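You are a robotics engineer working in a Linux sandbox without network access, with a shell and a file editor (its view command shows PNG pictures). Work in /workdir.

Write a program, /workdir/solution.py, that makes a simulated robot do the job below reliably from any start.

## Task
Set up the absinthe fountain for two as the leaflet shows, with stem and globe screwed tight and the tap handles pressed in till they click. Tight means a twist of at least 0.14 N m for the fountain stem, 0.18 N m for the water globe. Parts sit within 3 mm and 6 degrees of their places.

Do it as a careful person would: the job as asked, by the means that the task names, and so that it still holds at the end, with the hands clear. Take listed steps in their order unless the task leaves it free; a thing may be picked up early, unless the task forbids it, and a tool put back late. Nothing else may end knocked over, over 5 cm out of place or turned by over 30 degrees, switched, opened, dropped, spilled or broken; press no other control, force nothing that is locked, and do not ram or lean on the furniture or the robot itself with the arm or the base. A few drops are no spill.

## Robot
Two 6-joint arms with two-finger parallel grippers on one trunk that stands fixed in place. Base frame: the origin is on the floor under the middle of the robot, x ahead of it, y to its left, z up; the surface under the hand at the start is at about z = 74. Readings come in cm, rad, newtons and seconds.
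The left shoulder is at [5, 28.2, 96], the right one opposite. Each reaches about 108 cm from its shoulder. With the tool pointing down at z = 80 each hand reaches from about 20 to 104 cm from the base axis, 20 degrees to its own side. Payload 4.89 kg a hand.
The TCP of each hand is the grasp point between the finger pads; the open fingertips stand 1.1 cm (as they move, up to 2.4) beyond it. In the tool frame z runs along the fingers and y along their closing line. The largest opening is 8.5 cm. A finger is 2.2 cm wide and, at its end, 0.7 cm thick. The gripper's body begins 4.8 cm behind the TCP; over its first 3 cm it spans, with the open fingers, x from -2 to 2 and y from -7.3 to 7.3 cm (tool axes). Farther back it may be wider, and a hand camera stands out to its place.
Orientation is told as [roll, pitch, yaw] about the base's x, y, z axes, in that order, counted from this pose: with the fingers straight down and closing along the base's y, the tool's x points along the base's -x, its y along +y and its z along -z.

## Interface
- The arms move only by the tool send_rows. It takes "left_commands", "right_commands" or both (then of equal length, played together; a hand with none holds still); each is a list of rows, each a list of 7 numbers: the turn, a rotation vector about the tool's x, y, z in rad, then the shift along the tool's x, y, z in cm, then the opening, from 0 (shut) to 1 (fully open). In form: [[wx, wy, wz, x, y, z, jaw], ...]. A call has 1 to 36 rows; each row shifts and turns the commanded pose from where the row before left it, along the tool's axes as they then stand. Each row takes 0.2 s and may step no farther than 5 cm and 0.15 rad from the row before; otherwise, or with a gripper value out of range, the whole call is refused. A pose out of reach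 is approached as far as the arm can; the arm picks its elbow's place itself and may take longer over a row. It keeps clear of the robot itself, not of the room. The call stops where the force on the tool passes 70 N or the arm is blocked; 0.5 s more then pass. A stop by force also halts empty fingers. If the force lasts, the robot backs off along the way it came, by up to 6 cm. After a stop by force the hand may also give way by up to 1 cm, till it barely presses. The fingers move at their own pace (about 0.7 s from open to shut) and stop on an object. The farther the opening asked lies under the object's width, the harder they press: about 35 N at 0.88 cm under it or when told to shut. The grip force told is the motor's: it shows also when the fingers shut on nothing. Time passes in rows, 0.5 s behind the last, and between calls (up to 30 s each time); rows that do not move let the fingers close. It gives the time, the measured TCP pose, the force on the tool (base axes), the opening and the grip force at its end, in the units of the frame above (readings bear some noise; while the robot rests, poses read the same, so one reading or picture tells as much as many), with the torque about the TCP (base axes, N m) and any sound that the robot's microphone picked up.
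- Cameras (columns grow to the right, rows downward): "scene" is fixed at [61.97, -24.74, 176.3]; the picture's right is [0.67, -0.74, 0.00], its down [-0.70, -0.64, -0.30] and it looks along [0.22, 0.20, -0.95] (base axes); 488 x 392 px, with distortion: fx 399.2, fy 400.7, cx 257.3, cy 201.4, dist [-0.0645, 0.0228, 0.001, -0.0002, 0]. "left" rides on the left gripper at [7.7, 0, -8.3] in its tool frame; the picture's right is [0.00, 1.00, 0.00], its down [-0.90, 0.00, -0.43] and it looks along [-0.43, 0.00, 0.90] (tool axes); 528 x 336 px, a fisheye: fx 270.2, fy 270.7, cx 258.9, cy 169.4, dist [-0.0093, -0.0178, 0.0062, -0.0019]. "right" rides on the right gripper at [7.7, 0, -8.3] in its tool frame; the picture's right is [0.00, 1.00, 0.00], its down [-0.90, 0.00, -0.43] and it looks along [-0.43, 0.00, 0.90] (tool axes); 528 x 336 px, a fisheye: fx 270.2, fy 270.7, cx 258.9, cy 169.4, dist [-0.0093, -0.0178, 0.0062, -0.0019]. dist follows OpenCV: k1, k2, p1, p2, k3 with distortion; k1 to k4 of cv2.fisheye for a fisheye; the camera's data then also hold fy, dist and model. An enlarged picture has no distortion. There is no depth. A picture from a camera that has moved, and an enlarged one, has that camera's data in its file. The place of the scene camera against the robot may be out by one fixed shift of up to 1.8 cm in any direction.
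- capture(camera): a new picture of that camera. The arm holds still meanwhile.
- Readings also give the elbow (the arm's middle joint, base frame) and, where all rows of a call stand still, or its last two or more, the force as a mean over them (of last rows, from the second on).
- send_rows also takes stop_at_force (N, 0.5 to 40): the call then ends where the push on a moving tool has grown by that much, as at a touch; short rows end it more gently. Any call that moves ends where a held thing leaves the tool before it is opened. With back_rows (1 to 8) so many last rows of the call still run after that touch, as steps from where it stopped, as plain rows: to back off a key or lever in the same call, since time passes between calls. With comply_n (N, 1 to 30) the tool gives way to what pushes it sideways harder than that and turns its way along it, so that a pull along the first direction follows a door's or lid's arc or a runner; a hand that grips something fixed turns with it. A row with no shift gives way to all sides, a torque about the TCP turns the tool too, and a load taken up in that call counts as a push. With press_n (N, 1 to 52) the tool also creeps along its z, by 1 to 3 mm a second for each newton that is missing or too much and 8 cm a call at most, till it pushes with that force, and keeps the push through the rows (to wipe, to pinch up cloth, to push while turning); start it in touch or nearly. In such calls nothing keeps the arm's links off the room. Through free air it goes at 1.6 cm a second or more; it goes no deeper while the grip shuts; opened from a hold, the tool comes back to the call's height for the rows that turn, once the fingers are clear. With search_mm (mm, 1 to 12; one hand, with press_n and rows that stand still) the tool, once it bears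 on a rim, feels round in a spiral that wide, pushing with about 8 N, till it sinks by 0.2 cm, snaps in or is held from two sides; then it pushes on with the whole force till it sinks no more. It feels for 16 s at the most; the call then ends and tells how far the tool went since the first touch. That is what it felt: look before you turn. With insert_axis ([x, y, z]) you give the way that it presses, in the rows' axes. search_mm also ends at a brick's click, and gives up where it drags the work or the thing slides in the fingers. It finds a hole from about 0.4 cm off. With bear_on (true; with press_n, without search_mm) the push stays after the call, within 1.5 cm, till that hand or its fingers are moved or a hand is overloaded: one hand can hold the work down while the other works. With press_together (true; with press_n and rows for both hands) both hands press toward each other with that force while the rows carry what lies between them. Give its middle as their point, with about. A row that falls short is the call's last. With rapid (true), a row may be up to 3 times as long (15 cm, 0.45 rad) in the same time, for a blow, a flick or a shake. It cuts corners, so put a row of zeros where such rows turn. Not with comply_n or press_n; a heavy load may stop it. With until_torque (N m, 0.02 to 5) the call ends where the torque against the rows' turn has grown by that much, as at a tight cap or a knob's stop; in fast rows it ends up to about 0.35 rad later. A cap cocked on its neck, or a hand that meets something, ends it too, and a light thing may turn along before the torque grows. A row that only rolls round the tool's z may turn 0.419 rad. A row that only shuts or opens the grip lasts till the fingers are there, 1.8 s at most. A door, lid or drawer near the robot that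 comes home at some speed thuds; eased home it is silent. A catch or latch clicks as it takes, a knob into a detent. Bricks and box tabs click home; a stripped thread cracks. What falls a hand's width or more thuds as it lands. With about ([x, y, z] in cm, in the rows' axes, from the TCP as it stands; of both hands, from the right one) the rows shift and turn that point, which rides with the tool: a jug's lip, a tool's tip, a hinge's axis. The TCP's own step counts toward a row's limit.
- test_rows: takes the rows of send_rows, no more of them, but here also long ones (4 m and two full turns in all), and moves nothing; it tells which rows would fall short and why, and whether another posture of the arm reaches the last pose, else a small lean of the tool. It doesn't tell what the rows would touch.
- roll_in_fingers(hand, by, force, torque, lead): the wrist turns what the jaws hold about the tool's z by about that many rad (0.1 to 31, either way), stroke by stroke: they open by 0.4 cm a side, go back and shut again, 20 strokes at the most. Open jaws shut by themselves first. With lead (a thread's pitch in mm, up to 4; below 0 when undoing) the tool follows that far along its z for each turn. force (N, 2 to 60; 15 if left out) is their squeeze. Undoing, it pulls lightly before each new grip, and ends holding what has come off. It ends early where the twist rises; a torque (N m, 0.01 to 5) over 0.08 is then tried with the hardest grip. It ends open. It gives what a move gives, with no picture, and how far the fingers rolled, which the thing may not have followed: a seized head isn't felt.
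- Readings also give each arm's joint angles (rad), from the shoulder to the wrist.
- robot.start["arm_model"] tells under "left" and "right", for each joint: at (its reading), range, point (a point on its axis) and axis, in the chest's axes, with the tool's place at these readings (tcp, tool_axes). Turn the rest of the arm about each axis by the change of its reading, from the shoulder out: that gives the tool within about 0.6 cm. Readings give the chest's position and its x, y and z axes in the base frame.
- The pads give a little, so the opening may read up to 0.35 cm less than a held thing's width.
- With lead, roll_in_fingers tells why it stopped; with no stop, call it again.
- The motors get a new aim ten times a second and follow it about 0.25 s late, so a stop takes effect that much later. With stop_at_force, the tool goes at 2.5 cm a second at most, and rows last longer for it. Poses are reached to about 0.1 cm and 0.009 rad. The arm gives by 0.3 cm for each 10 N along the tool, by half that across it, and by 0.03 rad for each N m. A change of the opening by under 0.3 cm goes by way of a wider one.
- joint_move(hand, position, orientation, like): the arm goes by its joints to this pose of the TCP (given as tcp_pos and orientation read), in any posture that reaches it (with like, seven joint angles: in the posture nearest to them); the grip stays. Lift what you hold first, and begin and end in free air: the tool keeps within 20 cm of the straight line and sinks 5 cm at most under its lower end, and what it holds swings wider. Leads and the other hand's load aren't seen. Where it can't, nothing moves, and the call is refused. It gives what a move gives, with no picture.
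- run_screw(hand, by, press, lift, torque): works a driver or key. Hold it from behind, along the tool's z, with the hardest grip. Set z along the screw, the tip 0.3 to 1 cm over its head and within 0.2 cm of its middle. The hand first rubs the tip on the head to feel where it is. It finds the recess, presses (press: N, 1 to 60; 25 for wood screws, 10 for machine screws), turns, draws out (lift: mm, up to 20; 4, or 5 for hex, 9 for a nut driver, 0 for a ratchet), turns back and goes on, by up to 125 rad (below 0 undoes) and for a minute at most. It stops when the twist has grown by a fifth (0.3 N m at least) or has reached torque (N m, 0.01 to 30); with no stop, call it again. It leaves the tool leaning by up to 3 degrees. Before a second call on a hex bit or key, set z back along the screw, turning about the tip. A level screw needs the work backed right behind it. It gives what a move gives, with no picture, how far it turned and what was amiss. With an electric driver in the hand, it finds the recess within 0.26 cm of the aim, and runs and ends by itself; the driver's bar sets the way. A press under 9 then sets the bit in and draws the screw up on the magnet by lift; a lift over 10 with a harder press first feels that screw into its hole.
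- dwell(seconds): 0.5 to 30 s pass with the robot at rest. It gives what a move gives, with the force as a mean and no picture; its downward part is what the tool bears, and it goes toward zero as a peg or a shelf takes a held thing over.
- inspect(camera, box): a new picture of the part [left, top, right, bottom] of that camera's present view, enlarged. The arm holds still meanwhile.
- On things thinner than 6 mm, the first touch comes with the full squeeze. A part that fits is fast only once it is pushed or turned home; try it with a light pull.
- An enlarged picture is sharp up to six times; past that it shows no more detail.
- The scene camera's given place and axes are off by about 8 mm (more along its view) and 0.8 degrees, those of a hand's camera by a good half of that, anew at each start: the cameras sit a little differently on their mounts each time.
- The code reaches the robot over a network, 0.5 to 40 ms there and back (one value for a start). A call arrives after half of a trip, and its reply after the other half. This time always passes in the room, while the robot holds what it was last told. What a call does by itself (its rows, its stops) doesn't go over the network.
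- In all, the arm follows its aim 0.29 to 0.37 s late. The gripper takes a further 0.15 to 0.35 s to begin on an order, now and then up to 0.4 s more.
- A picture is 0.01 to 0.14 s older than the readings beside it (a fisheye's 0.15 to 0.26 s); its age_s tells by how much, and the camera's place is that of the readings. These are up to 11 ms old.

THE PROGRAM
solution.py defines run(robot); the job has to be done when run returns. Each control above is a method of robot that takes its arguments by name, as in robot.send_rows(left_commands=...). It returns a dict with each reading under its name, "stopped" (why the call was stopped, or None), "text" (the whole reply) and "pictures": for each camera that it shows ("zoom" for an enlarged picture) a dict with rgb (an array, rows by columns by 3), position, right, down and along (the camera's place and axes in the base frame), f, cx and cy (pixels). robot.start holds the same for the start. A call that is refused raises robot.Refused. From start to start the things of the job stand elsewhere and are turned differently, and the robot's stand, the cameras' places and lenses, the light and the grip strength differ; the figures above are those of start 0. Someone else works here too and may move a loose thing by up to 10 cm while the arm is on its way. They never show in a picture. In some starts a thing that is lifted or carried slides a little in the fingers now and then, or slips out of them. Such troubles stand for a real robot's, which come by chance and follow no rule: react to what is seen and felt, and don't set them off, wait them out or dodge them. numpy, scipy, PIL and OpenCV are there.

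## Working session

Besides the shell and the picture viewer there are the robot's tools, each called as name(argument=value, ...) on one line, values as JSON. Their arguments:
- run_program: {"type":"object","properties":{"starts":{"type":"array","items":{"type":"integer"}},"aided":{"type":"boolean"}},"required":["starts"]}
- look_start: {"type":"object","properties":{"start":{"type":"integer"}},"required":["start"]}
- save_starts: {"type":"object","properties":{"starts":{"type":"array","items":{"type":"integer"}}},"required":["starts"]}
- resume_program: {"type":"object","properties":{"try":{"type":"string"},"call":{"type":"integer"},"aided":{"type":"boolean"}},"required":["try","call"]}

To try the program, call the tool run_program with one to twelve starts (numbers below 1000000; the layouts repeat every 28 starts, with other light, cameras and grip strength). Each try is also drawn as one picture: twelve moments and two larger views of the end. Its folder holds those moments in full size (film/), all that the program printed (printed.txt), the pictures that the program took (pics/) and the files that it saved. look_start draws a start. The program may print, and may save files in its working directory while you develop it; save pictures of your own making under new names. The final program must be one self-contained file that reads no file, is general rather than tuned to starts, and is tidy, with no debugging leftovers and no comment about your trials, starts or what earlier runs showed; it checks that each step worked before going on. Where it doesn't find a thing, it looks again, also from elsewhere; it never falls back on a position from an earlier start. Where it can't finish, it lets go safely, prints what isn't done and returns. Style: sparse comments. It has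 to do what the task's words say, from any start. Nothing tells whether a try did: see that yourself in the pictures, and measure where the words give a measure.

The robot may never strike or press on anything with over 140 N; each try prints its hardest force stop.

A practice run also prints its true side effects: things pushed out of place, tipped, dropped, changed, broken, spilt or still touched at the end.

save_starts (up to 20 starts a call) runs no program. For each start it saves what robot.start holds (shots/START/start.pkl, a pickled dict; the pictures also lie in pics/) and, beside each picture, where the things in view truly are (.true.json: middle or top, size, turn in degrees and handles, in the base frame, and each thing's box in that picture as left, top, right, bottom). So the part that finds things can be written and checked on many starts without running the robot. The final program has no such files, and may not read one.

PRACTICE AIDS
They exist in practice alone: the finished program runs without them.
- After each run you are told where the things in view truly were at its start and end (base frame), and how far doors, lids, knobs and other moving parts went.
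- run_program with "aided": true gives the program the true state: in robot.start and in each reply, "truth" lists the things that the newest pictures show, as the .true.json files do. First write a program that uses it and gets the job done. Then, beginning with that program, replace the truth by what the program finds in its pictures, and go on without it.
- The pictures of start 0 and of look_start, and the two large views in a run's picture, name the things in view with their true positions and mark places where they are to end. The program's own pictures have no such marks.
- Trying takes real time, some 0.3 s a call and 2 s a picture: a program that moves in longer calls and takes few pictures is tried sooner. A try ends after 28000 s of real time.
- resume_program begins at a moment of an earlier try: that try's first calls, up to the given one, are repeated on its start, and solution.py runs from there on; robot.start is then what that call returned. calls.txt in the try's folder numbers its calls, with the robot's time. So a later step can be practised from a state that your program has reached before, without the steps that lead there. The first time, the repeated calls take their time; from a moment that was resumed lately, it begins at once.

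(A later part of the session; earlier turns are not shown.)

```bash
cd /workdir && cat src/a_geom.py src/b_kin.py src/c_cam.py src/d_shapes.py
```

```text
"""Sets up the absinthe fountain for two. Lengths are in cm, poses are 4x4 matrices in the base frame."""
import collections
import contextlib
import copy
import functools
import itertools
import math
import re

import cv2
import numpy as np
from scipy import ndimage, optimize
from scipy.sparse import csgraph
from scipy.spatial import distance
from scipy.spatial.transform import Rotation

HANDS = ("left", "right")
UP = np.array([0.0, 0.0, 1.0])
TOOL_DOWN = np.diag([-1.0, 1.0, -1.0])
rad = math.radians


class Trouble(Exception):
    """A step did not work out."""


class Lost(Trouble):
    """A thing is not where it was taken to be."""

    def __init__(self, thing, how):
        super().__init__(f"the {thing.kind} {how}")
        self.thing = thing


# ---------------------------------------------------------------- poses

def vec(*a):
    return np.array(a, float)


def norm(v):
    return float(np.linalg.norm(v))


def unit(v):
    return np.asarray(v, float) / np.linalg.norm(v, axis=-1, keepdims=True)


def wrap(a, period=2 * math.pi):
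    return (a + period / 2) % period - period / 2


def rot(w):
    return cv2.Rodrigues(np.asarray(w, float))[0]


def rot_z(a):
    c, s = math.cos(a), math.sin(a)
    return np.array([[c, -s, 0], [s, c, 0], [0, 0, 1.0]])


def rotvec(R):
    return Rotation.from_matrix(R).as_rotvec()


def pose(p=(0, 0, 0), R=None):
    T = np.eye(4)
    T[:3, 3] = p
    if R is not None:
        T[:3, :3] = R
    return T


def inv(T):
    return pose(-T[:3, :3].T @ T[:3, 3], T[:3, :3].T)


def apply(T, P):
    return np.asarray(P, float) @ T[:3, :3].T + T[:3, 3]


def shifted(T, d):
    return pose(T[:3, 3] + d, T[:3, :3])


def turned(T, w, centre):
    """T turned by the rotation vector w about a point."""
    R = rot(w)
    return pose(centre + R @ (T[:3, 3] - centre), R @ T[:3, :3])


def yaw_of(T):
    return math.atan2(T[1, 0], T[0, 0])


def angle_between(A, B):
    return norm(rotvec(A[:3, :3].T @ B[:3, :3]))


def tilt_of(T):
    return math.acos(np.clip(T[2, 2], -1, 1))


def heading(a):
    return vec(math.cos(a), math.sin(a), 0)


def tool_axes(azimuth, pitch, roll=0.0):
    """Fingers lean from straight down toward the azimuth by pitch; at roll 0 the camera trails below."""
    return rot_z(azimuth) @ rot([0, -pitch, 0]) @ TOOL_DOWN @ rot_z(roll)


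def between(A, B, step, turn):
    """Poses on the straight way from A (left out) to B."""
    d = B[:3, 3] - A[:3, 3]
    w = rotvec(A[:3, :3].T @ B[:3, :3])
    n = max(1, math.ceil(norm(d) / step), math.ceil(norm(w) / turn))
    return [pose(A[:3, 3] + d * k / n, A[:3, :3] @ rot(w * k / n)) for k in range(1, n + 1)]


def tool_pose(reply, hand):
    R = Rotation.from_euler("xyz", reply[hand + "_orientation"]).as_matrix()
    return pose(reply[hand + "_tcp_pos"], R @ TOOL_DOWN)


# ---------------------------------------------------------------- the arm's kinematics and bulk

UPPER_ARM, FOREARM, WRIST, TOOL = 42.5, 39.22, 10.0, 24.21
SHOULDER_SIDE, WRIST_SIDE = 13.8, 13.4
JOINT_RANGE = np.array([[-2.9, 2.9], [-1.6, 1.9], [0.14, 2.8], [-1.1, 4.7], [0.3, 2.85], [-3.02, 3.02]])
FULL_OPENING = 8.5


def side_of(hand):
    return 1 if hand == "left" else -1


def other(hand):
    return "right" if hand == "left" else "left"


def arm_foot(hand):
    return vec(6, 42 * side_of(hand), 96)


def arm_plane(bearing):
    u = np.stack([np.cos(bearing), np.sin(bearing), 0 * bearing], 1)
    return u, np.cross(UP, u)


def joints_for(hand, T):
    """Joint angles (n, 6) for tool poses, in the posture the robot starts in; nan where out of reach."""
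    T = np.asarray(T).reshape(-1, 4, 4)
    s = side_of(hand)
    x, z = T[:, :3, 0], T[:, :3, 2]
    d = T[:, :3, 3] - TOOL * z - arm_foot(hand)
    with np.errstate(invalid="ignore", divide="ignore"):
        bearing = np.arctan2(d[:, 1], d[:, 0]) + s * np.arcsin(WRIST_SIDE / np.hypot(d[:, 0], d[:, 1]))
        u, n = arm_plane(bearing)
        a5 = unit(np.cross(z, n))
        r, h = ((d - WRIST * a5) * u).sum(1), d[:, 2] - WRIST * a5[:, 2]
        q3 = np.arccos((r * r + h * h - UPPER_ARM ** 2 - FOREARM ** 2) / (2 * UPPER_ARM * FOREARM))
        q2 = np.arctan2(r, h) - np.arctan2(FOREARM * np.sin(q3), UPPER_ARM + FOREARM * np.cos(q3))
        q4 = wrap(q2 + q3 - np.arctan2(-a5[:, 2], (a5 * u).sum(1)) - 1.8) + 1.8
        q5 = math.pi / 2 + s * np.arcsin(np.clip((z * n).sum(1), -1, 1))
        q6 = s * np.arctan2((np.cross(a5, x) * z).sum(1), -(a5 * x).sum(1))
    return np.stack([-s * bearing, q2, q3, q4, q5, q6], 1)


def joint_room(q):
    """How far joint angles are from their nearest limit; negative if out of range."""
    return np.nan_to_num(np.minimum(q - JOINT_RANGE[:, 0], JOINT_RANGE[:, 1] - q), nan=-1).min(-1)


def arm_at(hand, q):
    """Tool poses (n, 4, 4) and the centres of the balls that fill the arm (n, m, 3)."""
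    s, foot = side_of(hand), arm_foot(hand)
    u, n = arm_plane(-s * q[:, 0])
    sin, cos = (lambda a: np.sin(a)[:, None]), (lambda a: np.cos(a)[:, None])
    elbow = foot + UPPER_ARM * (sin(q[:, 1]) * u + cos(q[:, 1]) * UP)
    w1 = elbow + FOREARM * (sin(q[:, 1] + q[:, 2]) * u + cos(q[:, 1] + q[:, 2]) * UP)
    t = q[:, 1] + q[:, 2] - q[:, 3]
    a5 = cos(t) * u - sin(t) * UP
    z = sin(q[:, 4]) * np.cross(n, a5) - s * cos(q[:, 4]) * n
    x = -cos(q[:, 5]) * a5 + s * sin(q[:, 5]) * np.cross(z, a5)
    w2 = w1 - s * WRIST_SIDE * n
    w3 = w2 + WRIST * a5
    T = np.tile(np.eye(4), (len(q), 1, 1))
    T[:, :3] = np.stack([x, np.cross(z, x), z, w3 + TOOL * z], 2)
    inward = -s * n
    balls = [w1 + (elbow - w1) * k / 8 for k in range(8)]
    balls += [w1 - 2 * inward, w1 + 6.5 * inward, w2, w2 - 2.5 * a5, w2 + 5 * a5, w3, w3 - 2.5 * z, w3 + 4.5 * z]
    balls += [elbow + k * inward for k in (0, 7, 14.5)]
    balls += [elbow + (foot - elbow) * k / 7 + SHOULDER_SIDE * inward for k in range(1, 6)]
    return T, np.stack(balls, 1)


ARM_RADII = np.array([4.5] * 6 + [5, 5.8] + [4.6] * 8 + [6.4] * 3 + [5.8] * 5)


def fingertip(opening):
    """How far the fingertips stand beyond the TCP."""
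    return 2.43 - 5.715 + math.sqrt(5.715 ** 2 - (opening / 2 - 0.55) ** 2)


@functools.cache
def gripper_balls(opening):
    """Rows of x, y, z, radius in the tool frame; the first PAD_BALLS are the pads and their backs."""
    a, tip = opening / 2, fingertip(opening)
    pad = [(x, a + 0.33, tip - 0.33 - z, 0.33) for x in (-0.77, 0, 0.77) for z in (0, 1, 2, 3.1)]
    pad += [(x, a + 0.75, tip - z, 0.65) for x in (-0.3, 0.3) for z in (1.25, 2.4, 3.5)]
    inner, outer = vec(a + 0.7, tip - 4.5), vec(a + 2.6, tip - 5.1)
    knuckle = vec(5.8 + 0.2 * a, -6.5 - 0.45 * a)
    links = [inner, (inner + outer) / 2, outer, (outer + knuckle) / 2, knuckle, 0.6 * inner + 0.4 * vec(1.3, -8)]
    links = [(x, y, z, 0.85) for y, z in links for x in (-1, 1)] + [(0, 1.8, -7.6, 2), (0, 3.6, -9, 2)]
    body = [(0, 0, -6.7, 1.85), (2.7, 0, -10.7, 1.2), (7.9, 0, -10.2, 2), (5.2, 0, -11.5, 1.1), (0, 0, -12.3, 3.9),
            (0, 0, -16, 4), (-4.7, 0, -9.6, 2), (-4.7, 0, -11.3, 2)]
    mirror = [1, -1, 1, 1]
    return np.vstack([pad, np.multiply(pad, mirror), links, np.multiply(links, mirror), body])


PAD_BALLS = 36


def gripper_parts(T, opening):
    """The gripper's balls at a tool pose, in groups whose hulls cover it."""
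    balls = gripper_balls(opening)
    balls = np.c_[apply(T, balls[:, :3]), balls[:, 3] + np.where(np.arange(len(balls)) < PAD_BALLS, 0.12, 0.35)]
    return [*np.split(balls[:PAD_BALLS], 2), *balls[PAD_BALLS:, None]]


# ---------------------------------------------------------------- cameras

MOUNT = pose((7.7, 0, -8.35), rot([-0.3487, -0.3492, 1.5424]))
LEVELS = 10000


class View:
    """A picture with its lens and the camera's pose (x right, y down, z along)."""

    def __init__(self, picture, camera, tool=None):
        self.rgb = np.ascontiguousarray(picture["rgb"])
        self.camera, self.tool, self.opening = camera, tool, FULL_OPENING
        self.f = vec(picture["f"], picture.get("fy") or picture["f"])
        self.c = vec(picture["cx"], picture["cy"]) - 0.5
        self.model = picture.get("model")
        self.dist = picture.get("dist")
        axes = np.column_stack([picture["right"], picture["down"], picture["along"]])
        self.told = pose(picture["position"], Rotation.from_matrix(axes).as_matrix())
        self.T = self.told
        self.size = vec(self.rgb.shape[1], self.rgb.shape[0])
        self.others, self.layers, self.hidden = [], {}, None

    def lens(self, Q):
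        if self.model == "fisheye":
            r = np.maximum(np.hypot(Q[..., 0], Q[..., 1]), 1e-9)
            t = np.arctan2(r, Q[..., 2])
            t2 = np.minimum(t * t, 1.7)
            k = self.dist
            xy = Q[..., :2] * (t * (1 + t2 * (k[0] + t2 * (k[1] + t2 * (k[2] + t2 * k[3])))) / r)[..., None]
        else:
            xy = Q[..., :2] / np.maximum(Q[..., 2:], 1e-3)
            if self.model == "radial":
                k1, k2, p1, p2, k3 = self.dist
                x, y = xy[..., 0], xy[..., 1]
                r2 = np.minimum(x * x + y * y, 1.0)
                g = 1 + r2 * (k1 + r2 * (k2 + r2 * k3))
                xy = np.stack([x * g + 2 * p1 * x * y + p2 * (r2 + 2 * x * x),
                               y * g + 2 * p2 * x * y + p1 * (r2 + 2 * y * y)], -1)
        return xy * self.f + self.c

    def project(self, P, T=None):
        T = self.T if T is None else T
        return self.lens((np.asarray(P, float) - T[:3, 3]) @ T[:3, :3])

    def rays(self, uv):
        uv = np.asarray(uv, float)
        guess = (uv - self.c) / self.f
        for _ in range(8):
            if self.model == "fisheye":
                t = np.maximum(np.linalg.norm(guess, axis=-1, keepdims=True), 1e-9)
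                Q = np.concatenate([guess / t * np.sin(t), np.cos(t)], -1)
            else:
                Q = np.concatenate([guess, np.ones_like(guess[..., :1])], -1)
            guess = guess + (uv - self.lens(Q)) / self.f
        return unit(Q) @ self.T[:3, :3].T

    def on_plane(self, uv, z):
        d = self.rays(uv)
        return self.T[:3, 3] + d * ((z - self.T[2, 3]) / np.minimum(d[..., 2:], -1e-6))

    def inside(self, uv, margin=0):
        return ((uv >= margin) & (uv <= self.size - 1 - margin)).all(-1)

    def scale(self, P):
        """Pixels to the cm at a point."""
        return self.f[0] / norm(P - self.T[:3, 3])

    def layer(self, make, *args):
        if (make, args) not in self.layers:
            self.layers[make, args] = make(self, *args)
        return self.layers[make, args]

    def pixels(self, uv, depth=250):
        """Flat pixel numbers, and whether the room shows there up to that depth."""
        u, v = (np.clip(uv[..., k] + 0.5, 0, self.size[k] - 1).astype(np.int32) for k in (0, 1))
        at = v * self.rgb.shape[1] + u
        sight = self.layer(open_sight) if self.hidden is None else self.hidden
        return at, sight.ravel()[at] >= np.minimum(depth, 250)

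    def mask(self, things):
        mask = np.zeros(self.rgb.shape[:2], np.uint8)
        for P in (apply(thing.T, skin) for thing in things for skin in thing.shape.skins):
            P = P[unit(P - self.T[:3, 3]) @ self.T[:3, 2] > 0.3]
            if len(P):
                cv2.fillConvexPoly(mask, cv2.convexHull(self.project(P).round().astype(np.int32)), 1)
        return mask

    def without(self, things):
        """The same picture, in which nothing is looked for where these things show."""
        view = copy.copy(self)
        view.hidden = np.minimum(self.layer(open_sight), 255 - 50 * grown(self.mask(things), 1))
        return view


def grown(mask, by):
    return cv2.dilate(mask, np.ones((2 * by + 1,) * 2, np.uint8))


def open_sight(view):
    """For each pixel: how far the sight goes before it meets the robot itself."""
    free = np.full(view.rgb.shape[:2], 255, np.uint8)
    eye, around = view.T[:3, 3], ring(1, 0, 0.4)[0] @ view.T[:3, :3].T
    parts = [(norm(balls[:, :3].mean(0) - eye) - 0.5, balls) for balls in view.others]
    if view.tool is not None:
        parts += [(0, balls) for balls in gripper_parts(view.tool, view.opening)[:-7]]
    for depth, balls in sorted(parts, key=lambda part: -part[0]):
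        if (unit(balls[:, :3] - eye) @ view.T[:3, 2]).min() > 0.3:
            rim = view.project((balls[:, None, :3] + balls[:, 3, None, None] * around).reshape(-1, 3))
            cv2.fillConvexPoly(free, cv2.convexHull(rim.round().astype(np.int32)), int(depth))
    if view.model == "fisheye":
        y, x = np.indices(free.shape)
        free[np.hypot(x - view.c[0], y - view.c[1]) > view.f[0]] = 0
    free[:2] = free[-2:] = free[:, :2] = free[:, -2:] = 0
    return free


def smooth(view, blur):
    """The logarithm of the colours, in steps of 1 / LEVELS."""
    return (LEVELS * cv2.GaussianBlur(np.log(view.rgb.astype(np.float32) + 25), (0, 0), blur)).astype(np.uint16)


def table_blue(view):
    L = smooth(view, 1.0) / LEVELS
    blue = L[..., 2] - L[..., 0]
    return (blue > 0.14) & (L[..., 1] - L[..., 0] < 0.62 * blue)


def slopes(view):
    """Strength and direction of the edges."""
    L = smooth(view, 1.0).astype(np.float32) / LEVELS
    gx, gy = cv2.Sobel(L, -1, 1, 0) / 8, cv2.Sobel(L, -1, 0, 1) / 8
    c, s = (gx * gx - gy * gy).mean(2), 2 * (gx * gy).mean(2)
    return np.array([np.hypot(c, s) ** 0.5, np.arctan2(s, c) / 2], np.float16)


def edge_maps(view, slop):
    """For eight directions: how clearly such an edge passes within slop pixels, less the clutter there."""
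    strength, angle = view.layer(slopes).astype(np.float32)
    y, x = np.indices(strength.shape, np.float32)
    dx, dy = np.cos(angle), np.sin(angle)
    beside = np.maximum(*(cv2.remap(strength, x + k * dx, y + k * dy, cv2.INTER_LINEAR) for k in (-1, 1)))
    crest = np.clip((strength - 0.008) / 0.04, 0, 1) * (strength >= 0.97 * beside)
    disc = cv2.getStructuringElement(cv2.MORPH_ELLIPSE, (2 * slop + 1,) * 2)
    maps = np.stack([cv2.GaussianBlur(cv2.dilate(crest * np.maximum(np.cos(2 * angle - k * math.pi / 4), 0) ** 2, disc),
                                      (0, 0), 0.5 + 0.3 * slop) for k in range(8)], -1)
    return (100 * (maps - 0.6 * maps.mean(-1, keepdims=True))).astype(np.int8).reshape(-1, 8)


def bare_table(view, slop):
    """Pixels that plainly show the table, and nothing else within slop pixels."""
    bare = view.layer(table_blue) & (view.layer(slopes)[0] < 0.035)
    return cv2.erode(bare.astype(np.uint8), np.ones((2 * slop + 1,) * 2, np.uint8)).astype(bool).ravel()


# ---------------------------------------------------------------- shapes

def polygon_distance(P, corners):
    ex, ey = (np.vstack([corners[1:], corners[:1]]) - corners).T[..., None].astype(np.float32)
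    dx, dy = (P[:, k].astype(np.float32) - corners[:, k, None].astype(np.float32) for k in (0, 1))
    t = ((dx * ex + dy * ey) / (ex * ex + ey * ey)).clip(0, 1)
    d = np.sqrt(((dx - t * ex) ** 2 + (dy - t * ey) ** 2).min(0))
    crossed = ((dy < 0) != (dy < ey)) & ((dx * ey < dy * ex) == (ey > 0))
    return np.where(np.logical_xor.reduce(crossed), -d, d)


def along(path, step):
    """Evenly spread points on a polyline, with its directions there."""
    path = np.asarray(path, float)
    e = np.diff(path, axis=0)
    s = np.r_[0, np.cumsum(np.linalg.norm(e, axis=1))]
    n = max(1, round(s[-1] / step))
    at = (np.arange(n) + 0.5) * s[-1] / n
    k = np.searchsorted(s, at) - 1
    return path[k] + unit(e[k]) * (at - s[k])[:, None], unit(e[k])


def ring(r, z, step, x=0.0):
    a = np.linspace(0, 2 * math.pi, max(8, round(2 * math.pi * r / step)), endpoint=False)
    return np.c_[x + r * np.cos(a), r * np.sin(a), z + 0 * a], np.c_[-np.sin(a), np.cos(a), 0 * a]


def loop(corners, z):
    return [(x, y, z) for x, y in [*corners, corners[0]]]


def rectangle(x0, x1, y0, y1):
    return [(x0, y0), (x1, y0), (x1, y1), (x0, y1)]


def mirrored(half):
    return [(x, -y) for x, y in half] + half[::-1]


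class Lathe:
    """A profile of (radius, height) turned about z. rings: its sharp edges and markings."""

    def __init__(self, profile, rings=(), at=None):
        self.profile, self.rings = np.array(profile, float), rings
        self.at = np.eye(4) if at is None else at
        self.section = np.vstack([self.profile, self.profile[::-1] * [-1, 1]])
        r, (z0, z1) = self.profile[:, 0].max(), self.profile[[0, -1], 1]
        self.box = vec((-r, -r, z0), (r, r, z1))

    def distance(self, P):
        return polygon_distance(np.c_[np.hypot(P[:, 0], P[:, 1]), P[:, 2]], self.section)

    def skin(self, step):
        rz = np.vstack([along(self.profile, step)[0], self.profile[[0, self.profile[:, 0].argmax(), -1]]])
        return np.vstack([ring(r, z, step)[0] for r, z in rz])

    def edges(self, eye, step):
        out = [ring(r, z, step) for r, z in self.rings]
        rz, d = along(self.profile, step)
        with np.errstate(divide="ignore", invalid="ignore"):
            c = (d[:, 1] * rz[:, 0] - d[:, 0] * (rz[:, 1] - eye[2])) / (d[:, 1] * math.hypot(eye[0], eye[1]))
        keep = np.abs(c) < 0.97
        for sign in (1, -1):
            a = math.atan2(eye[1], eye[0]) + sign * np.arccos(c[keep])
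            out.append(tuple(np.c_[v[keep, 0] * np.cos(a), v[keep, 0] * np.sin(a), v[keep, 1]] for v in (rz, d)))
        return out


class Prism:
    """An outline drawn up along z."""

    def __init__(self, corners, z0, z1, at=None, edged=True):
        self.corners, self.z0, self.z1, self.edged = np.array(corners, float), z0, z1, edged
        self.at = np.eye(4) if at is None else at
        self.box = vec((*self.corners.min(0), z0), (*self.corners.max(0), z1))

    def distance(self, P):
        flat, high = polygon_distance(P, self.corners), np.maximum(self.z0 - P[:, 2], P[:, 2] - self.z1)
        return np.hypot(np.maximum(flat, 0), np.maximum(high, 0)) + np.minimum(np.maximum(flat, high), 0)

    def skin(self, step):
        levels = (self.z0, self.z1) if self.z1 - self.z0 > 0.3 else (self.z0,)
        return np.vstack([part for z in levels for part in (along(loop(self.corners, z), step)[0],
                                                           loop(self.corners, z))])

    def edges(self, eye, step):
        if not self.edged:
            return []
        if self.z1 - self.z0 < 0.3:
            return [along(loop(self.corners, (self.z0 + self.z1) / 2), step)]
        out = [along(loop(self.corners, z), step) for z in (self.z0, self.z1)]
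        if len(self.corners) == 4:
            out += [along([(x, y, self.z0), (x, y, self.z1)], step) for x, y in self.corners]
        return out


class Shape:
    """Solids and drawn lines. turns: how many turns about z look alike (0: all); core: where it plainly shows."""

    def __init__(self, solids, lines=(), turns=1, step=0.5, core=None):
        self.solids, self.lines, self.turns, self.step, self.core = solids, lines, turns, step, core
        self.skins = [apply(s.at, s.skin(2.5 * step)) for s in solids]
        self.skin = np.vstack(self.skins)
        self.box = vec(self.skin.min(0), self.skin.max(0))
        self.middle = self.box.mean(0)
        self.radius = np.linalg.norm(self.skin - self.middle, axis=1).max()
        self.sketches = {}

    def distance(self, P, limit):
        """Signed distance from the surface; beyond limit only a lower bound."""
        best = np.full(len(P), np.inf)
        for s in self.solids:
            Q = s.at[:3, :3].T @ P.T - s.at[:3, :3].T @ s.at[:3, 3:]
            d = np.maximum(s.box[0, :, None] - Q, Q - s.box[1, :, None]).max(0)
            near = d < limit
            if near.any():
                d[near] = s.distance(Q[:, near].T)
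            best = np.minimum(best, d)
        return best

    def edges(self, eye, step=None):
        """Points and directions of the edges and outlines that show from eye, in the shape's frame."""
        step = step or self.step
        parts = [along(line, step) for line in self.lines]
        for s in self.solids:
            parts += [(apply(s.at, p), d @ s.at[:3, :3].T) for p, d in s.edges(apply(inv(s.at), eye), step)]
        P, D = np.vstack([p for p, _ in parts]), np.vstack([d for _, d in parts])
        ways = np.geomspace(0.12, min(2 * self.radius, 16), 14)
        probes = P[:, None] + unit(eye - P)[:, None] * ways[:, None]
        seen = (self.distance(probes.reshape(-1, 3), 0.01).reshape(len(P), -1) > -0.025).all(1)
        return P[seen], D[seen]


def rod(r, x0, x1, z):
    return Lathe([(r, x0), (r, x1)], at=pose((0, 0, z), rot([0, math.pi / 2, 0])))


def block(length, width, height, **more):
    return Shape([Prism(rectangle(-length / 2, length / 2, -width / 2, width / 2), 0, height)], **more)


def quarter(x, y, r, start):
    return [(x + r * math.cos(a), y + r * math.sin(a)) for a in np.linspace(start, start - math.pi / 2, 5)]


TABLE_Z = 74.0
COASTER_X, COASTER_Z, HUB_Z, HUB_STUD = 9.7, 1.82, 4.0, 1.2
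STEM_Z, STEM_STUD = 15.1, 3.2
BAR_Z, SOCKET_X, PIN = 2.2, 6.4, 1.6
GLOBE_Z, BASKET_DEPTH, BASKET_Z, LID_PLUG = 13.5, 3.05, 3.9, 0.6
GLASS_Z, SPOON_Z, SPOON_OFFSET, SUGAR = 10.6, 0.2, 2.65, 1.6

SHAPES = {
    "table": Shape([
        Prism([(35, -53), (35, 53), (-35, 53), *quarter(-24, -42, 11, -math.pi / 2)[::-1]], -0.1, 0.1),
    ], step=3),
    "base": Shape([
        Prism(mirrored(quarter(-11.8, 2.8, 2.7, math.pi) + quarter(9.5, 0.5, 5, math.pi / 2)), 0, 1.8),
        Lathe([(3.4, 1.8), (3.4, 2.18), (1.58, 3), (1.2, HUB_Z)], [(3.4, 2.18), (1.58, 3), (1.2, HUB_Z)]),
        Lathe([(0.37, HUB_Z), (0.37, HUB_Z + HUB_STUD)]),
        *[Lathe([(2.9, 1.8), (2.9, COASTER_Z)], [(2.9, COASTER_Z)], pose((x, 0, 0))) for x in (-COASTER_X, COASTER_X)],
    ], step=0.7),
    "stem": Shape([
        Lathe([(1.2, 0), (1.2, 1.4), (0.8, 2.2), (1.28, 5.1), (0.8, 9.3), (0.8, 10.2), (1.17, 10.8), (1.17, STEM_Z)],
              [(1.2, 0), (1.17, STEM_Z)]),
        Lathe([(0.37, STEM_Z), (0.37, STEM_Z + STEM_STUD)], [(0.3, STEM_Z + STEM_STUD)]),
    ], turns=0, step=0.4),
    "bar": Shape([
        Lathe([(1.8, 0), (1.8, BAR_Z)], [(1.8, 0), (1.8, BAR_Z), (0.46, BAR_Z)]),
        *[Lathe([(1, 0), (1, BAR_Z)], [(1, 0), (1, BAR_Z), (0.66, BAR_Z)], pose((x, 0, 0)))
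          for x in (-SOCKET_X, SOCKET_X)],
        rod(0.49, -5.6, 5.6, 1.32), rod(0.36, 7.4, 9.5, 1.33), rod(0.36, -9.5, -7.4, 1.33),
        *[Lathe([(0.36, 0), (0.36, 1.2)], at=pose((x, 0, 0))) for x in (-COASTER_X, COASTER_X)],
    ], turns=2, step=0.4),
    "handle": Shape([
        Lathe([(0.46, 0), (0.55, 0.15), (0.55, PIN)], [(0.46, 0)]),
        Lathe([(0.85, PIN), (0.85, 1.9), (0.4, 2.1)], [(0.85, PIN), (0.85, 1.9)]),
        Prism(rectangle(-1.27, 1.27, -0.3, 0.3), 2.1, 3.77),
    ], turns=2, step=0.22),
    "globe": Shape([
        Lathe([(1.7, 0), (1.7, 1.75)], [(1.7, 0)]),
        Lathe([(1.7, 1.8), (3.57, 2.68), (4.1, 3.25), (4.65, 4.2), (5.07, 5.6), (5.1, 6.8), (4.85, 8.8), (4.1, 10),
               (2.8, 11.3), (2.8, 11.7)], [(5.08, 5.62), (5.12, 6.18)]),
        Lathe([(2.93, 11.7), (2.93, 13.42), (2.8, GLOBE_Z)], [(2.93, 11.7), (2.93, 13.42), (2.6, GLOBE_Z)]),
    ], turns=0, step=0.6, core=[(0, 0, 0.7), (2.8, 0, 12.5), (-2.8, 0, 12.5), (0, 2.8, 12.5), (0, -2.8, 12.5)]),
    "basket": Shape([
        Lathe([(2.45, 0), (2.45, BASKET_DEPTH)], [(2.45, 0)]),
        Lathe([(2.9, BASKET_DEPTH), (2.9, BASKET_Z)], [(2.9, BASKET_DEPTH), (2.9, BASKET_Z), (2.15, BASKET_Z)]),
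    ], turns=0),
    "lid": Shape([
        Lathe([(2.1, 0), (2.1, LID_PLUG)]),
        Lathe([(2.9, LID_PLUG), (2.9, 0.9), (1, 1.9), (0.5, 2), (0.5, 2.4), (0.9, 2.7), (0.9, 3.6), (0.5, 4)],
              [(2.9, LID_PLUG), (2.9, 0.9), (0.9, 2.7), (0.9, 3.6), (0.5, 4)]),
    ], turns=0, step=0.4),
    "glass": Shape([
        Lathe([(2.55, 0), (2.55, 0.3), (0.76, 0.95), (0.69, 1.85), (0.9, 2.5), (1.75, 3.55), (1.88, 4), (2.25, 7.2),
               (2.9, GLASS_Z)], [(2.55, 0), (2.9, GLASS_Z - 0.05)]),
    ], turns=0, core=[(0, 0, 2.5), (0, 0, 4), (2.4, 0, 9), (-2.4, 0, 9), (0, 2.4, 9), (0, -2.4, 9)]),
    "spoon": Shape([
        Prism(mirrored([(-6.95, 1), (-6.75, 1.45), (-6.25, 1.7), (-0.5, 1.7), (1, 0.58), (1.01, 0.39), (6.6, 0.63),
                        (6.96, 0.3)]), 0, SPOON_Z),
    ], [loop(rectangle(x, x + 1.2, y - 0.15, y + 0.15), SPOON_Z)
        for x, ys in ((-4.62, (-0.8, 0, 0.8)), (-2.82, (-0.8, 0, 0.8)), (-1.12, (-0.4, 0.4))) for y in ys], step=0.45),
    "sugar": block(SUGAR, SUGAR, SUGAR, turns=4, step=0.25),
    "board": Shape([Prism(rectangle(-10.5, 10.5, -5, 5), 0, 1.2)]
                   + [Lathe([(0.33, 1.2), (0.33, 2.2)], at=pose((x, 0, 0))) for x in (-6.5, 5)], step=1),
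    "drying block": block(10.4, 4.8, 2, turns=2, step=0.7),
    "spoon rest": Shape([Prism(rectangle(x - 0.5, x + 0.5, -5.5, 5.5), 0, 1.2) for x in (-3.75, 3.75)]
                        + [Prism(rectangle(-3.25, 3.25, -1.3, 1.3), 0, 0.5)], turns=2, step=0.7),
    "leaflet": Shape([
        Prism([(0, 0), (19.3, 0), (16, 26.5), (15.3, 26.5)], -21.4, 21.4, pose(R=vec((0, 0, 1), (1, 0, 0), (0, 1, 0))),
              edged=False),
    ], [[(-21, 0, 0), (21, 0, 0), (21, 15.3, 26.5), (-21, 15.3, 26.5), (-21, 0, 0)]], step=1.5,
        core=[(x, 0.577 * z, z) for z in (1, 9) for x in (-20, 20, 0, -10, 10)]),
}
```

```bash
cd /workdir && cat src/e_world.py src/f_robot.py
```

```text
# ---------------------------------------------------------------- the room, and ways through it

TABLE_SIZE = vec(70, 106)
ROOMY = 2.5
# The room that a grip needs, and the least that will do where no grip has that.
MARGINS = (0.4, 0.05)


class Thing:
    def __init__(self, kind, T):
        self.kind, self.shape, self.T = kind, SHAPES[kind], T
        self.placed = False

    def middle(self):
        return apply(self.T, self.shape.middle)

    def lies(self):
        return tilt_of(self.T) > 0.3

    def skin(self):
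        return apply(self.T, self.shape.skin)

    def distance(self, P, limit):
        return self.shape.distance((P - self.T[:3, 3]) @ self.T[:3, :3], limit)


class Arm:
    """aim: the commanded pose; load: the held thing; grip: its pose in the tool frame; plan: how it was taken;
    swing: how far it may have pivoted between the pads."""

    def __init__(self, hand):
        self.hand, self.mount = hand, MOUNT
        self.T = self.aim = self.force = self.torque = self.load = self.grip = self.plan = None
        self.opening = self.width = FULL_OPENING
        self.swing, self.filled = 0.0, (None, None, None)

    def gape(self):
        return self.opening if self.load is None else self.width

    def carried(self):
        """Points on the load, in the tool frame."""
        if self.load is None:
            return None
        grips = [turned(self.grip, (0, a, 0), self.pinch()) for a in {-self.swing, 0, self.swing}]
        return np.vstack([apply(grip, self.load.shape.skin) for grip in grips])

    def pinch(self):
        return apply(self.grip, self.plan.hold.point)

    def joints(self):
        return joints_for(self.hand, self.T)[0]

    def bulk(self):
        """Centres and radii of balls round the whole arm."""
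        if self.filled[0] is not self.T:
            balls = vec((0, 0, -12, 7), (6, 0, -10, 4), (0, 4, -5, 4), (0, -4, -5, 4), (0, 3, 0, 3), (0, -3, 0, 3))
            arm = arm_at(self.hand, self.joints()[None])[1][0]
            self.filled = self.T, np.vstack([arm, apply(self.T, balls[:, :3])]), np.r_[ARM_RADII, balls[:, 3]]
        return self.filled[1:]

    def parts(self):
        return [*np.column_stack(self.bulk())[:len(ARM_RADII), None], *gripper_parts(self.T, self.width)]


class World:
    """The table's frame has x toward its back wall and y toward its side wall."""

    def __init__(self):
        self.things, self.missing, self.table = [], [], None
        self.floor, self.arms_apart, self.margin = TABLE_Z, 1.5, MARGINS[0]
        self.arms = {hand: Arm(hand) for hand in HANDS}

    def all(self, kind):
        return [t for t in self.things if t.kind == kind]

    def one(self, kind):
        return next(iter(self.all(kind)), None)

    def copy(self):
        world = copy.copy(self)
        world.things = [copy.copy(thing) for thing in self.things]
        return world

    def but(self, **changes):
        """The same things and arms, with other margins."""
        world = copy.copy(self)
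        vars(world).update(changes)
        return world

    def standing(self):
        return [t for t in self.things if all(t is not arm.load for arm in self.arms.values())]

    def from_rim(self, P):
        """How far points lie inside the table's edge."""
        Q = apply(inv(self.table), P)[..., :2]
        return np.minimum((TABLE_SIZE / 2 - np.abs(Q)).min(-1), (Q.sum(-1) + TABLE_SIZE.sum() / 2 - 7) / 1.41)

    def distance(self, P, limit, things=None, floor=True):
        """How far points are from the things and the table; exact only within each point's limit."""
        d = P[:, 2] - self.floor if floor else np.full(len(P), np.inf)
        low, high = P.T.copy() - limit, P.T.copy() + limit
        for thing in self.standing() if things is None else things:
            middle, half = thing.middle(), np.abs(thing.T[:3, :3]) @ (thing.shape.box[1] - thing.shape.middle) + 0.2
            near = np.flatnonzero(((low < (middle + half)[:, None]) & (high > (middle - half)[:, None])).all(0))
            if len(near):
                d[near] = np.minimum(d[near], thing.distance(P[near], limit[near]))
        return d

    def touching(self, thing):
        """The thing and those it stands on or against."""
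        skin = thing.skin()
        return [thing] + [t for t in self.standing() if t is not thing and t.distance(skin, 0.4).min() < 0.4]

    def slack(self, hand, q, opening, skip=(), load=None, near=None):
        """Room left round arm, gripper and load (points in the tool frame), up to ROOMY, for each posture.
        The pads need no room to speak of from the table and the near things."""
        T, arm = arm_at(hand, q)
        balls = gripper_balls(opening)
        grip = balls[:, :3] @ T[:, :3, :3].transpose(0, 2, 1) + T[:, None, :3, 3]
        P = np.concatenate([grip, arm], 1)
        radii = np.r_[balls[:, 3] + np.where(np.arange(len(balls)) < PAD_BALLS, 0.05, 0.2), ARM_RADII + 1]
        limit = np.tile(radii + ROOMY, len(q))
        far = [t for t in self.standing() if t not in skip and t not in (near or ())]
        room = (self.distance(P.reshape(-1, 3), limit, far, near is None).reshape(len(q), -1) - radii).min(1)
        if near is not None:
            d = self.distance(P.reshape(-1, 3), limit, [t for t in near if t not in skip]).reshape(len(q), -1) - radii
            room = np.minimum(room, np.minimum(20 * d[:, :PAD_BALLS].min(1), 2 * d[:, PAD_BALLS:].min(1)))
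        own = np.linalg.norm(arm[:, :7, None] - grip[:, None, -8:], axis=-1) - balls[-8:, 3]
        room = np.minimum(room, own.min((1, 2)) - 4)
        if load is not None:
            Q = load @ T[:, :3, :3].transpose(0, 2, 1) + T[:, None, :3, 3]
            d = self.distance(Q.reshape(-1, 3), np.full(Q.size // 3, ROOMY), far)
            room = np.minimum(room, d.reshape(len(q), -1).min(1) - 0.1)
            P, radii = np.concatenate([P, Q[:, ::8]], 1), np.r_[radii, np.ones(Q[:, ::8].shape[1])]
        P, radii = P[:, PAD_BALLS - 1:], radii[PAD_BALLS - 1:]
        for normal, wall in zip(self.table[:3, :2].T, TABLE_SIZE / 2 + [1.5, 0]):
            room = np.minimum(room, 2.5 * (wall + normal @ self.table[:3, 3] - P @ normal - radii).min(1))
        centres, sizes = self.arms[other(hand)].bulk()
        apart = (distance.cdist(centres, P.reshape(-1, 3)) - sizes[:, None]).min(0).reshape(len(q), -1) - radii
        return np.minimum(np.minimum(room, apart.min(1) - self.arms_apart), ROOMY)

    def in_sight(self, hand, eyes, target, skip):
        """Whether no thing, nor the other arm, stands between the eyes and a point."""
        P = (target + (eyes - target)[:, None] * np.linspace(0.08, 0.9, 24)[:, None]).reshape(-1, 3)
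        d = self.distance(P, np.ones(len(P)), [t for t in self.standing() if t not in skip], floor=False)
        balls = np.vstack(self.arms[other(hand)].parts()[:len(ARM_RADII)] + self.arms[other(hand)].parts()[-8:])
        d = np.minimum(d, (distance.cdist(P, balls[:, :3]) - balls[:, 3]).min(1))
        return d.reshape(len(eyes), -1).min(1) > 0.5

    def viewpoints(self, hand, target, ranges, skip=(), pitches=range(-20, 65, 12), rolls=(0,)):
        """Free tool poses from which the hand's camera sees a point clear of the fingers."""
        arm = self.arms[hand]
        sight = rot([0, -0.52, 0]) @ UP
        poses = np.array([pose(target - R @ (MOUNT[:3, 3] + far * sight), R) for far in ranges for pitch in pitches
                          for azimuth in range(-180, 180, 15) for roll in rolls
                          for R in [tool_axes(rad(azimuth), rad(pitch), rad(roll))]])
        q = joints_for(hand, poses)
        keep = joint_room(q) > 0.15
        if keep.any():
            keep[keep] = self.slack(hand, q[keep], arm.gape(), load=arm.carried()) > ROOMY - 0.5
        if keep.any():
            keep[keep] = self.in_sight(hand, (poses[keep] @ MOUNT)[:, :3, 3], target, skip)
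        return poses[keep], q[keep]

    def route(self, hand, start, goal, opening, load=None, skip=()):
        """Postures from one tool pose to another, joined by free straight moves of the joints."""
        ends = [start, goal]
        poses = list(ends)
        for T in ends:
            back = -unit(T[:3, 2] * [1, 1, 0] + [1e-3, 0, 0])
            poses += [shifted(T, up * UP + out * back) for up, out in
                      ((4, 0), (9, 0), (16, 0), (28, 0), (0, 6), (0, 13), (4, 7), (10, 12), (20, 14), (32, 20), (4, 24))]
            poses += [shifted(T, 5 * UP + 9 * side * np.cross(back, UP)) for side in (1, -1)]
        rng = np.random.default_rng(0)
        for _ in range(70):
            bearing = rng.uniform(-1.1, 0.3) * side_of(hand)
            p = arm_foot(hand) + rng.uniform(45, 90) * heading(bearing) + rng.uniform(2, 34) * UP
            poses.append(pose(p, tool_axes(bearing + rng.normal(0, 0.7), rng.uniform(0, 1.1), rng.normal(0, 0.7))))
        q = joints_for(hand, np.array(poses))
        if np.isnan(q[:2]).any():
            return None
        q = q[np.r_[True, True, joint_room(q[2:]) > 0.05]]
        room = self.slack(hand, q, opening, skip, load)
        T = arm_at(hand, q)[0]

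        def wanted(T):
            ramps = [room[k] + 0.25 * np.linalg.norm(T[:, :3, 3] - ends[k][:3, 3], axis=1) - 0.25 for k in (0, 1)]
            return np.minimum(np.minimum(*ramps), ROOMY - 0.5)

        keep = room >= wanted(T)
        q, T = q[keep], T[keep]
        cost = distance.cdist(T[:, :3, 3], T[:, :3, 3]) + 22 * distance.cdist(q, q) + 12
        free = set()
        for _ in range(250):
            before = csgraph.dijkstra(cost, indices=0, return_predecessors=True)[1]
            if before[1] < 0:
                return None
            path = [1]
            while path[0]:
                path.insert(0, before[path[0]])
            for a, b in zip(path, path[1:]):
                if (a, b) not in free:
                    way = np.linspace(q[a], q[b], max(4, int(cost[a, b] / 2.2)))
                    if (self.slack(hand, way, opening, skip, load) < wanted(arm_at(hand, way)[0])).any():
                        cost[a, b] = cost[b, a] = 0
                        break
                    free.add((a, b))
            else:
                return q[path]
        return None


# ---------------------------------------------------------------- moving and looking

def eased(length, top, gain):
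    """Fractions of a way, with steps that grow and shrink by gain and stay under top."""
    n = 1
    while True:
        steps = np.minimum(np.minimum(np.arange(1, n + 1), np.arange(n, 0, -1)) * gain, top)
        if steps.sum() >= length:
            return np.cumsum(steps) / steps.sum()
        n += 1


class Rig:
    """latched: whether the last sound of a catch was that of taking, not of coming loose."""

    def __init__(self, robot, world):
        self.robot, self.world, self.arms, self.latched = robot, world, world.arms, False
        self.read(robot.start)

    def listen(self, reply):
        for sound in re.findall(r"\b(snap|click|pop)", " ".join(re.findall("heard.*", reply.get("text") or ""))):
            self.latched = sound != "pop"
        return reply

    def read(self, reply):
        self.listen(reply)
        for hand, arm in self.arms.items():
            arm.T, arm.width = tool_pose(reply, hand), reply[hand + "_gripper_width"]
            arm.force = vec(*reply.get(hand + "_mean force", reply[hand + "_ft_force"]))
            arm.torque = vec(*reply[hand + "_ft_torque"])
            if arm.load is not None:
                arm.load.T = arm.T @ arm.grip
            if arm.aim is None or norm((arm.aim - arm.T)[:3, 3]) > 1.5 or angle_between(arm.aim, arm.T) > 0.08:
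                arm.aim = arm.T

    def check_loads(self):
        for arm in self.arms.values():
            if arm.load is not None and arm.width < arm.opening + 0.13:
                thing, arm.load = arm.load, None
                raise Lost(thing, "slipped out of the fingers")

    def follow(self, ways, still=2, **options):
        """Sends the hands through their lists of poses; returns why it stopped early, if it did."""
        rows, count = {}, max(map(len, ways.values())) + still
        for hand, poses in ways.items():
            arm = self.arms[hand]
            steps = [inv(a) @ b for a, b in zip([arm.aim, *poses], poses)]
            steps += [np.eye(4)] * (count - len(steps))
            jaw = min(1.0, arm.opening / FULL_OPENING)
            rows[hand] = [[*rotvec(D[:3, :3]).tolist(), *D[:3, 3].tolist(), jaw] for D in steps]
        for first in range(0, count, 36):
            reply = self.robot.send_rows(**{h + "_commands": r[first:first + 36] for h, r in rows.items()}, **options)
            for hand, poses in ways.items():
                if reply["stopped"]:
                    self.arms[hand].aim = None
                elif poses:
                    self.arms[hand].aim = poses[min(first + 35, len(poses) - 1)]
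            self.read(reply)
            self.check_loads()
            if reply["stopped"]:
                break
        return reply["stopped"]

    def line(self, hand, goal, speed=2.0, still=2, **options):
        A = self.arms[hand].aim
        d, w = goal[:3, 3] - A[:3, 3], rotvec(A[:3, :3].T @ goal[:3, :3])
        poses = [pose(A[:3, 3] + s * d, A[:3, :3] @ rot(s * w)) for s in eased(max(norm(d), 32 * norm(w)), speed, 0.7)]
        return self.follow({hand: poses}, still, **options)

    def shift(self, hand, d, speed=2.0, **options):
        return self.line(hand, shifted(self.arms[hand].aim, d), speed, **options)

    def travel(self, hand, goal):
        if not self.reach(hand, goal, self.world):
            raise Trouble(f"there is no free way for the {hand} arm")

    def reach(self, hand, goal, world):
        """Takes the hand to a pose, if there is a free way in that world."""
        arm = self.arms[hand]
        path = world.route(hand, arm.T, goal, arm.gape(), arm.carried())
        if path is None:
            return False
        path[0] = joints_for(hand, arm.aim)[0]
        poses = []
        for a, b in zip(path, path[1:]):
            T = arm_at(hand, np.linspace(a, b, 17))[0]
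            turn = Rotation.from_matrix(T[1:, :3, :3] @ T[:-1, :3, :3].transpose(0, 2, 1)).magnitude()
            length = 16 * max(np.linalg.norm(np.diff(T[:, :3, 3], axis=0), axis=1).max(), 32 * turn.max())
            poses += list(arm_at(hand, a + np.outer(eased(length, 4.4, 1.5 if arm.load is None else 1.0), b - a))[0])
        stopped = self.follow({hand: poses}, still=3)
        if stopped:
            raise Trouble(f"the {hand} arm was stopped on its way: {stopped}")
        arm.aim = pose(arm.T[:3, 3], arm.aim[:3, :3])
        return True

    def settle(self, hand, point, goal, within=0.06, tries=4):
        """Shifts the hand till a point of the tool frame is at the goal, sideways."""
        arm = self.arms[hand]
        for _ in range(tries):
            miss = goal - apply(arm.T, point)
            if norm(miss[:2]) < within and abs(miss[2]) < 2.5 * within:
                break
            self.follow({hand: [shifted(arm.aim, 0.85 * miss)]})

    def jaws(self, hand, opening):
        self.arms[hand].opening = opening
        self.follow({hand: []}, still=1)

    def view(self, camera, picture):
        view = View(picture, camera)
        if camera != "scene":
            arm = self.arms[camera]
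            view.tool, view.T, view.opening = arm.T, arm.T @ arm.mount, arm.width
        view.others = [part for arm in self.arms.values() if arm.hand != camera for part in arm.parts()]
        return view

    def capture(self, camera):
        return self.view(camera, self.listen(self.robot.capture(camera=camera))["pictures"][camera])

    def zoom(self, hand, points):
        """A picture of the points from where the hand is, enlarged as far as they allow."""
        lens = self.view(hand, self.robot.start["pictures"][hand])
        uv = np.clip(lens.project(points), 0, lens.size)
        half = max(0.56 * np.ptp(uv, axis=0).max() + 8, 37)
        if half > 150:
            return self.capture(hand)
        centre = np.clip((uv.min(0) + uv.max(0)) / 2, half, lens.size - half)
        box = np.r_[centre - half, centre + half].round().astype(int).tolist()
        return self.view(hand, self.listen(self.robot.inspect(camera=hand, box=box))["pictures"]["zoom"])
```

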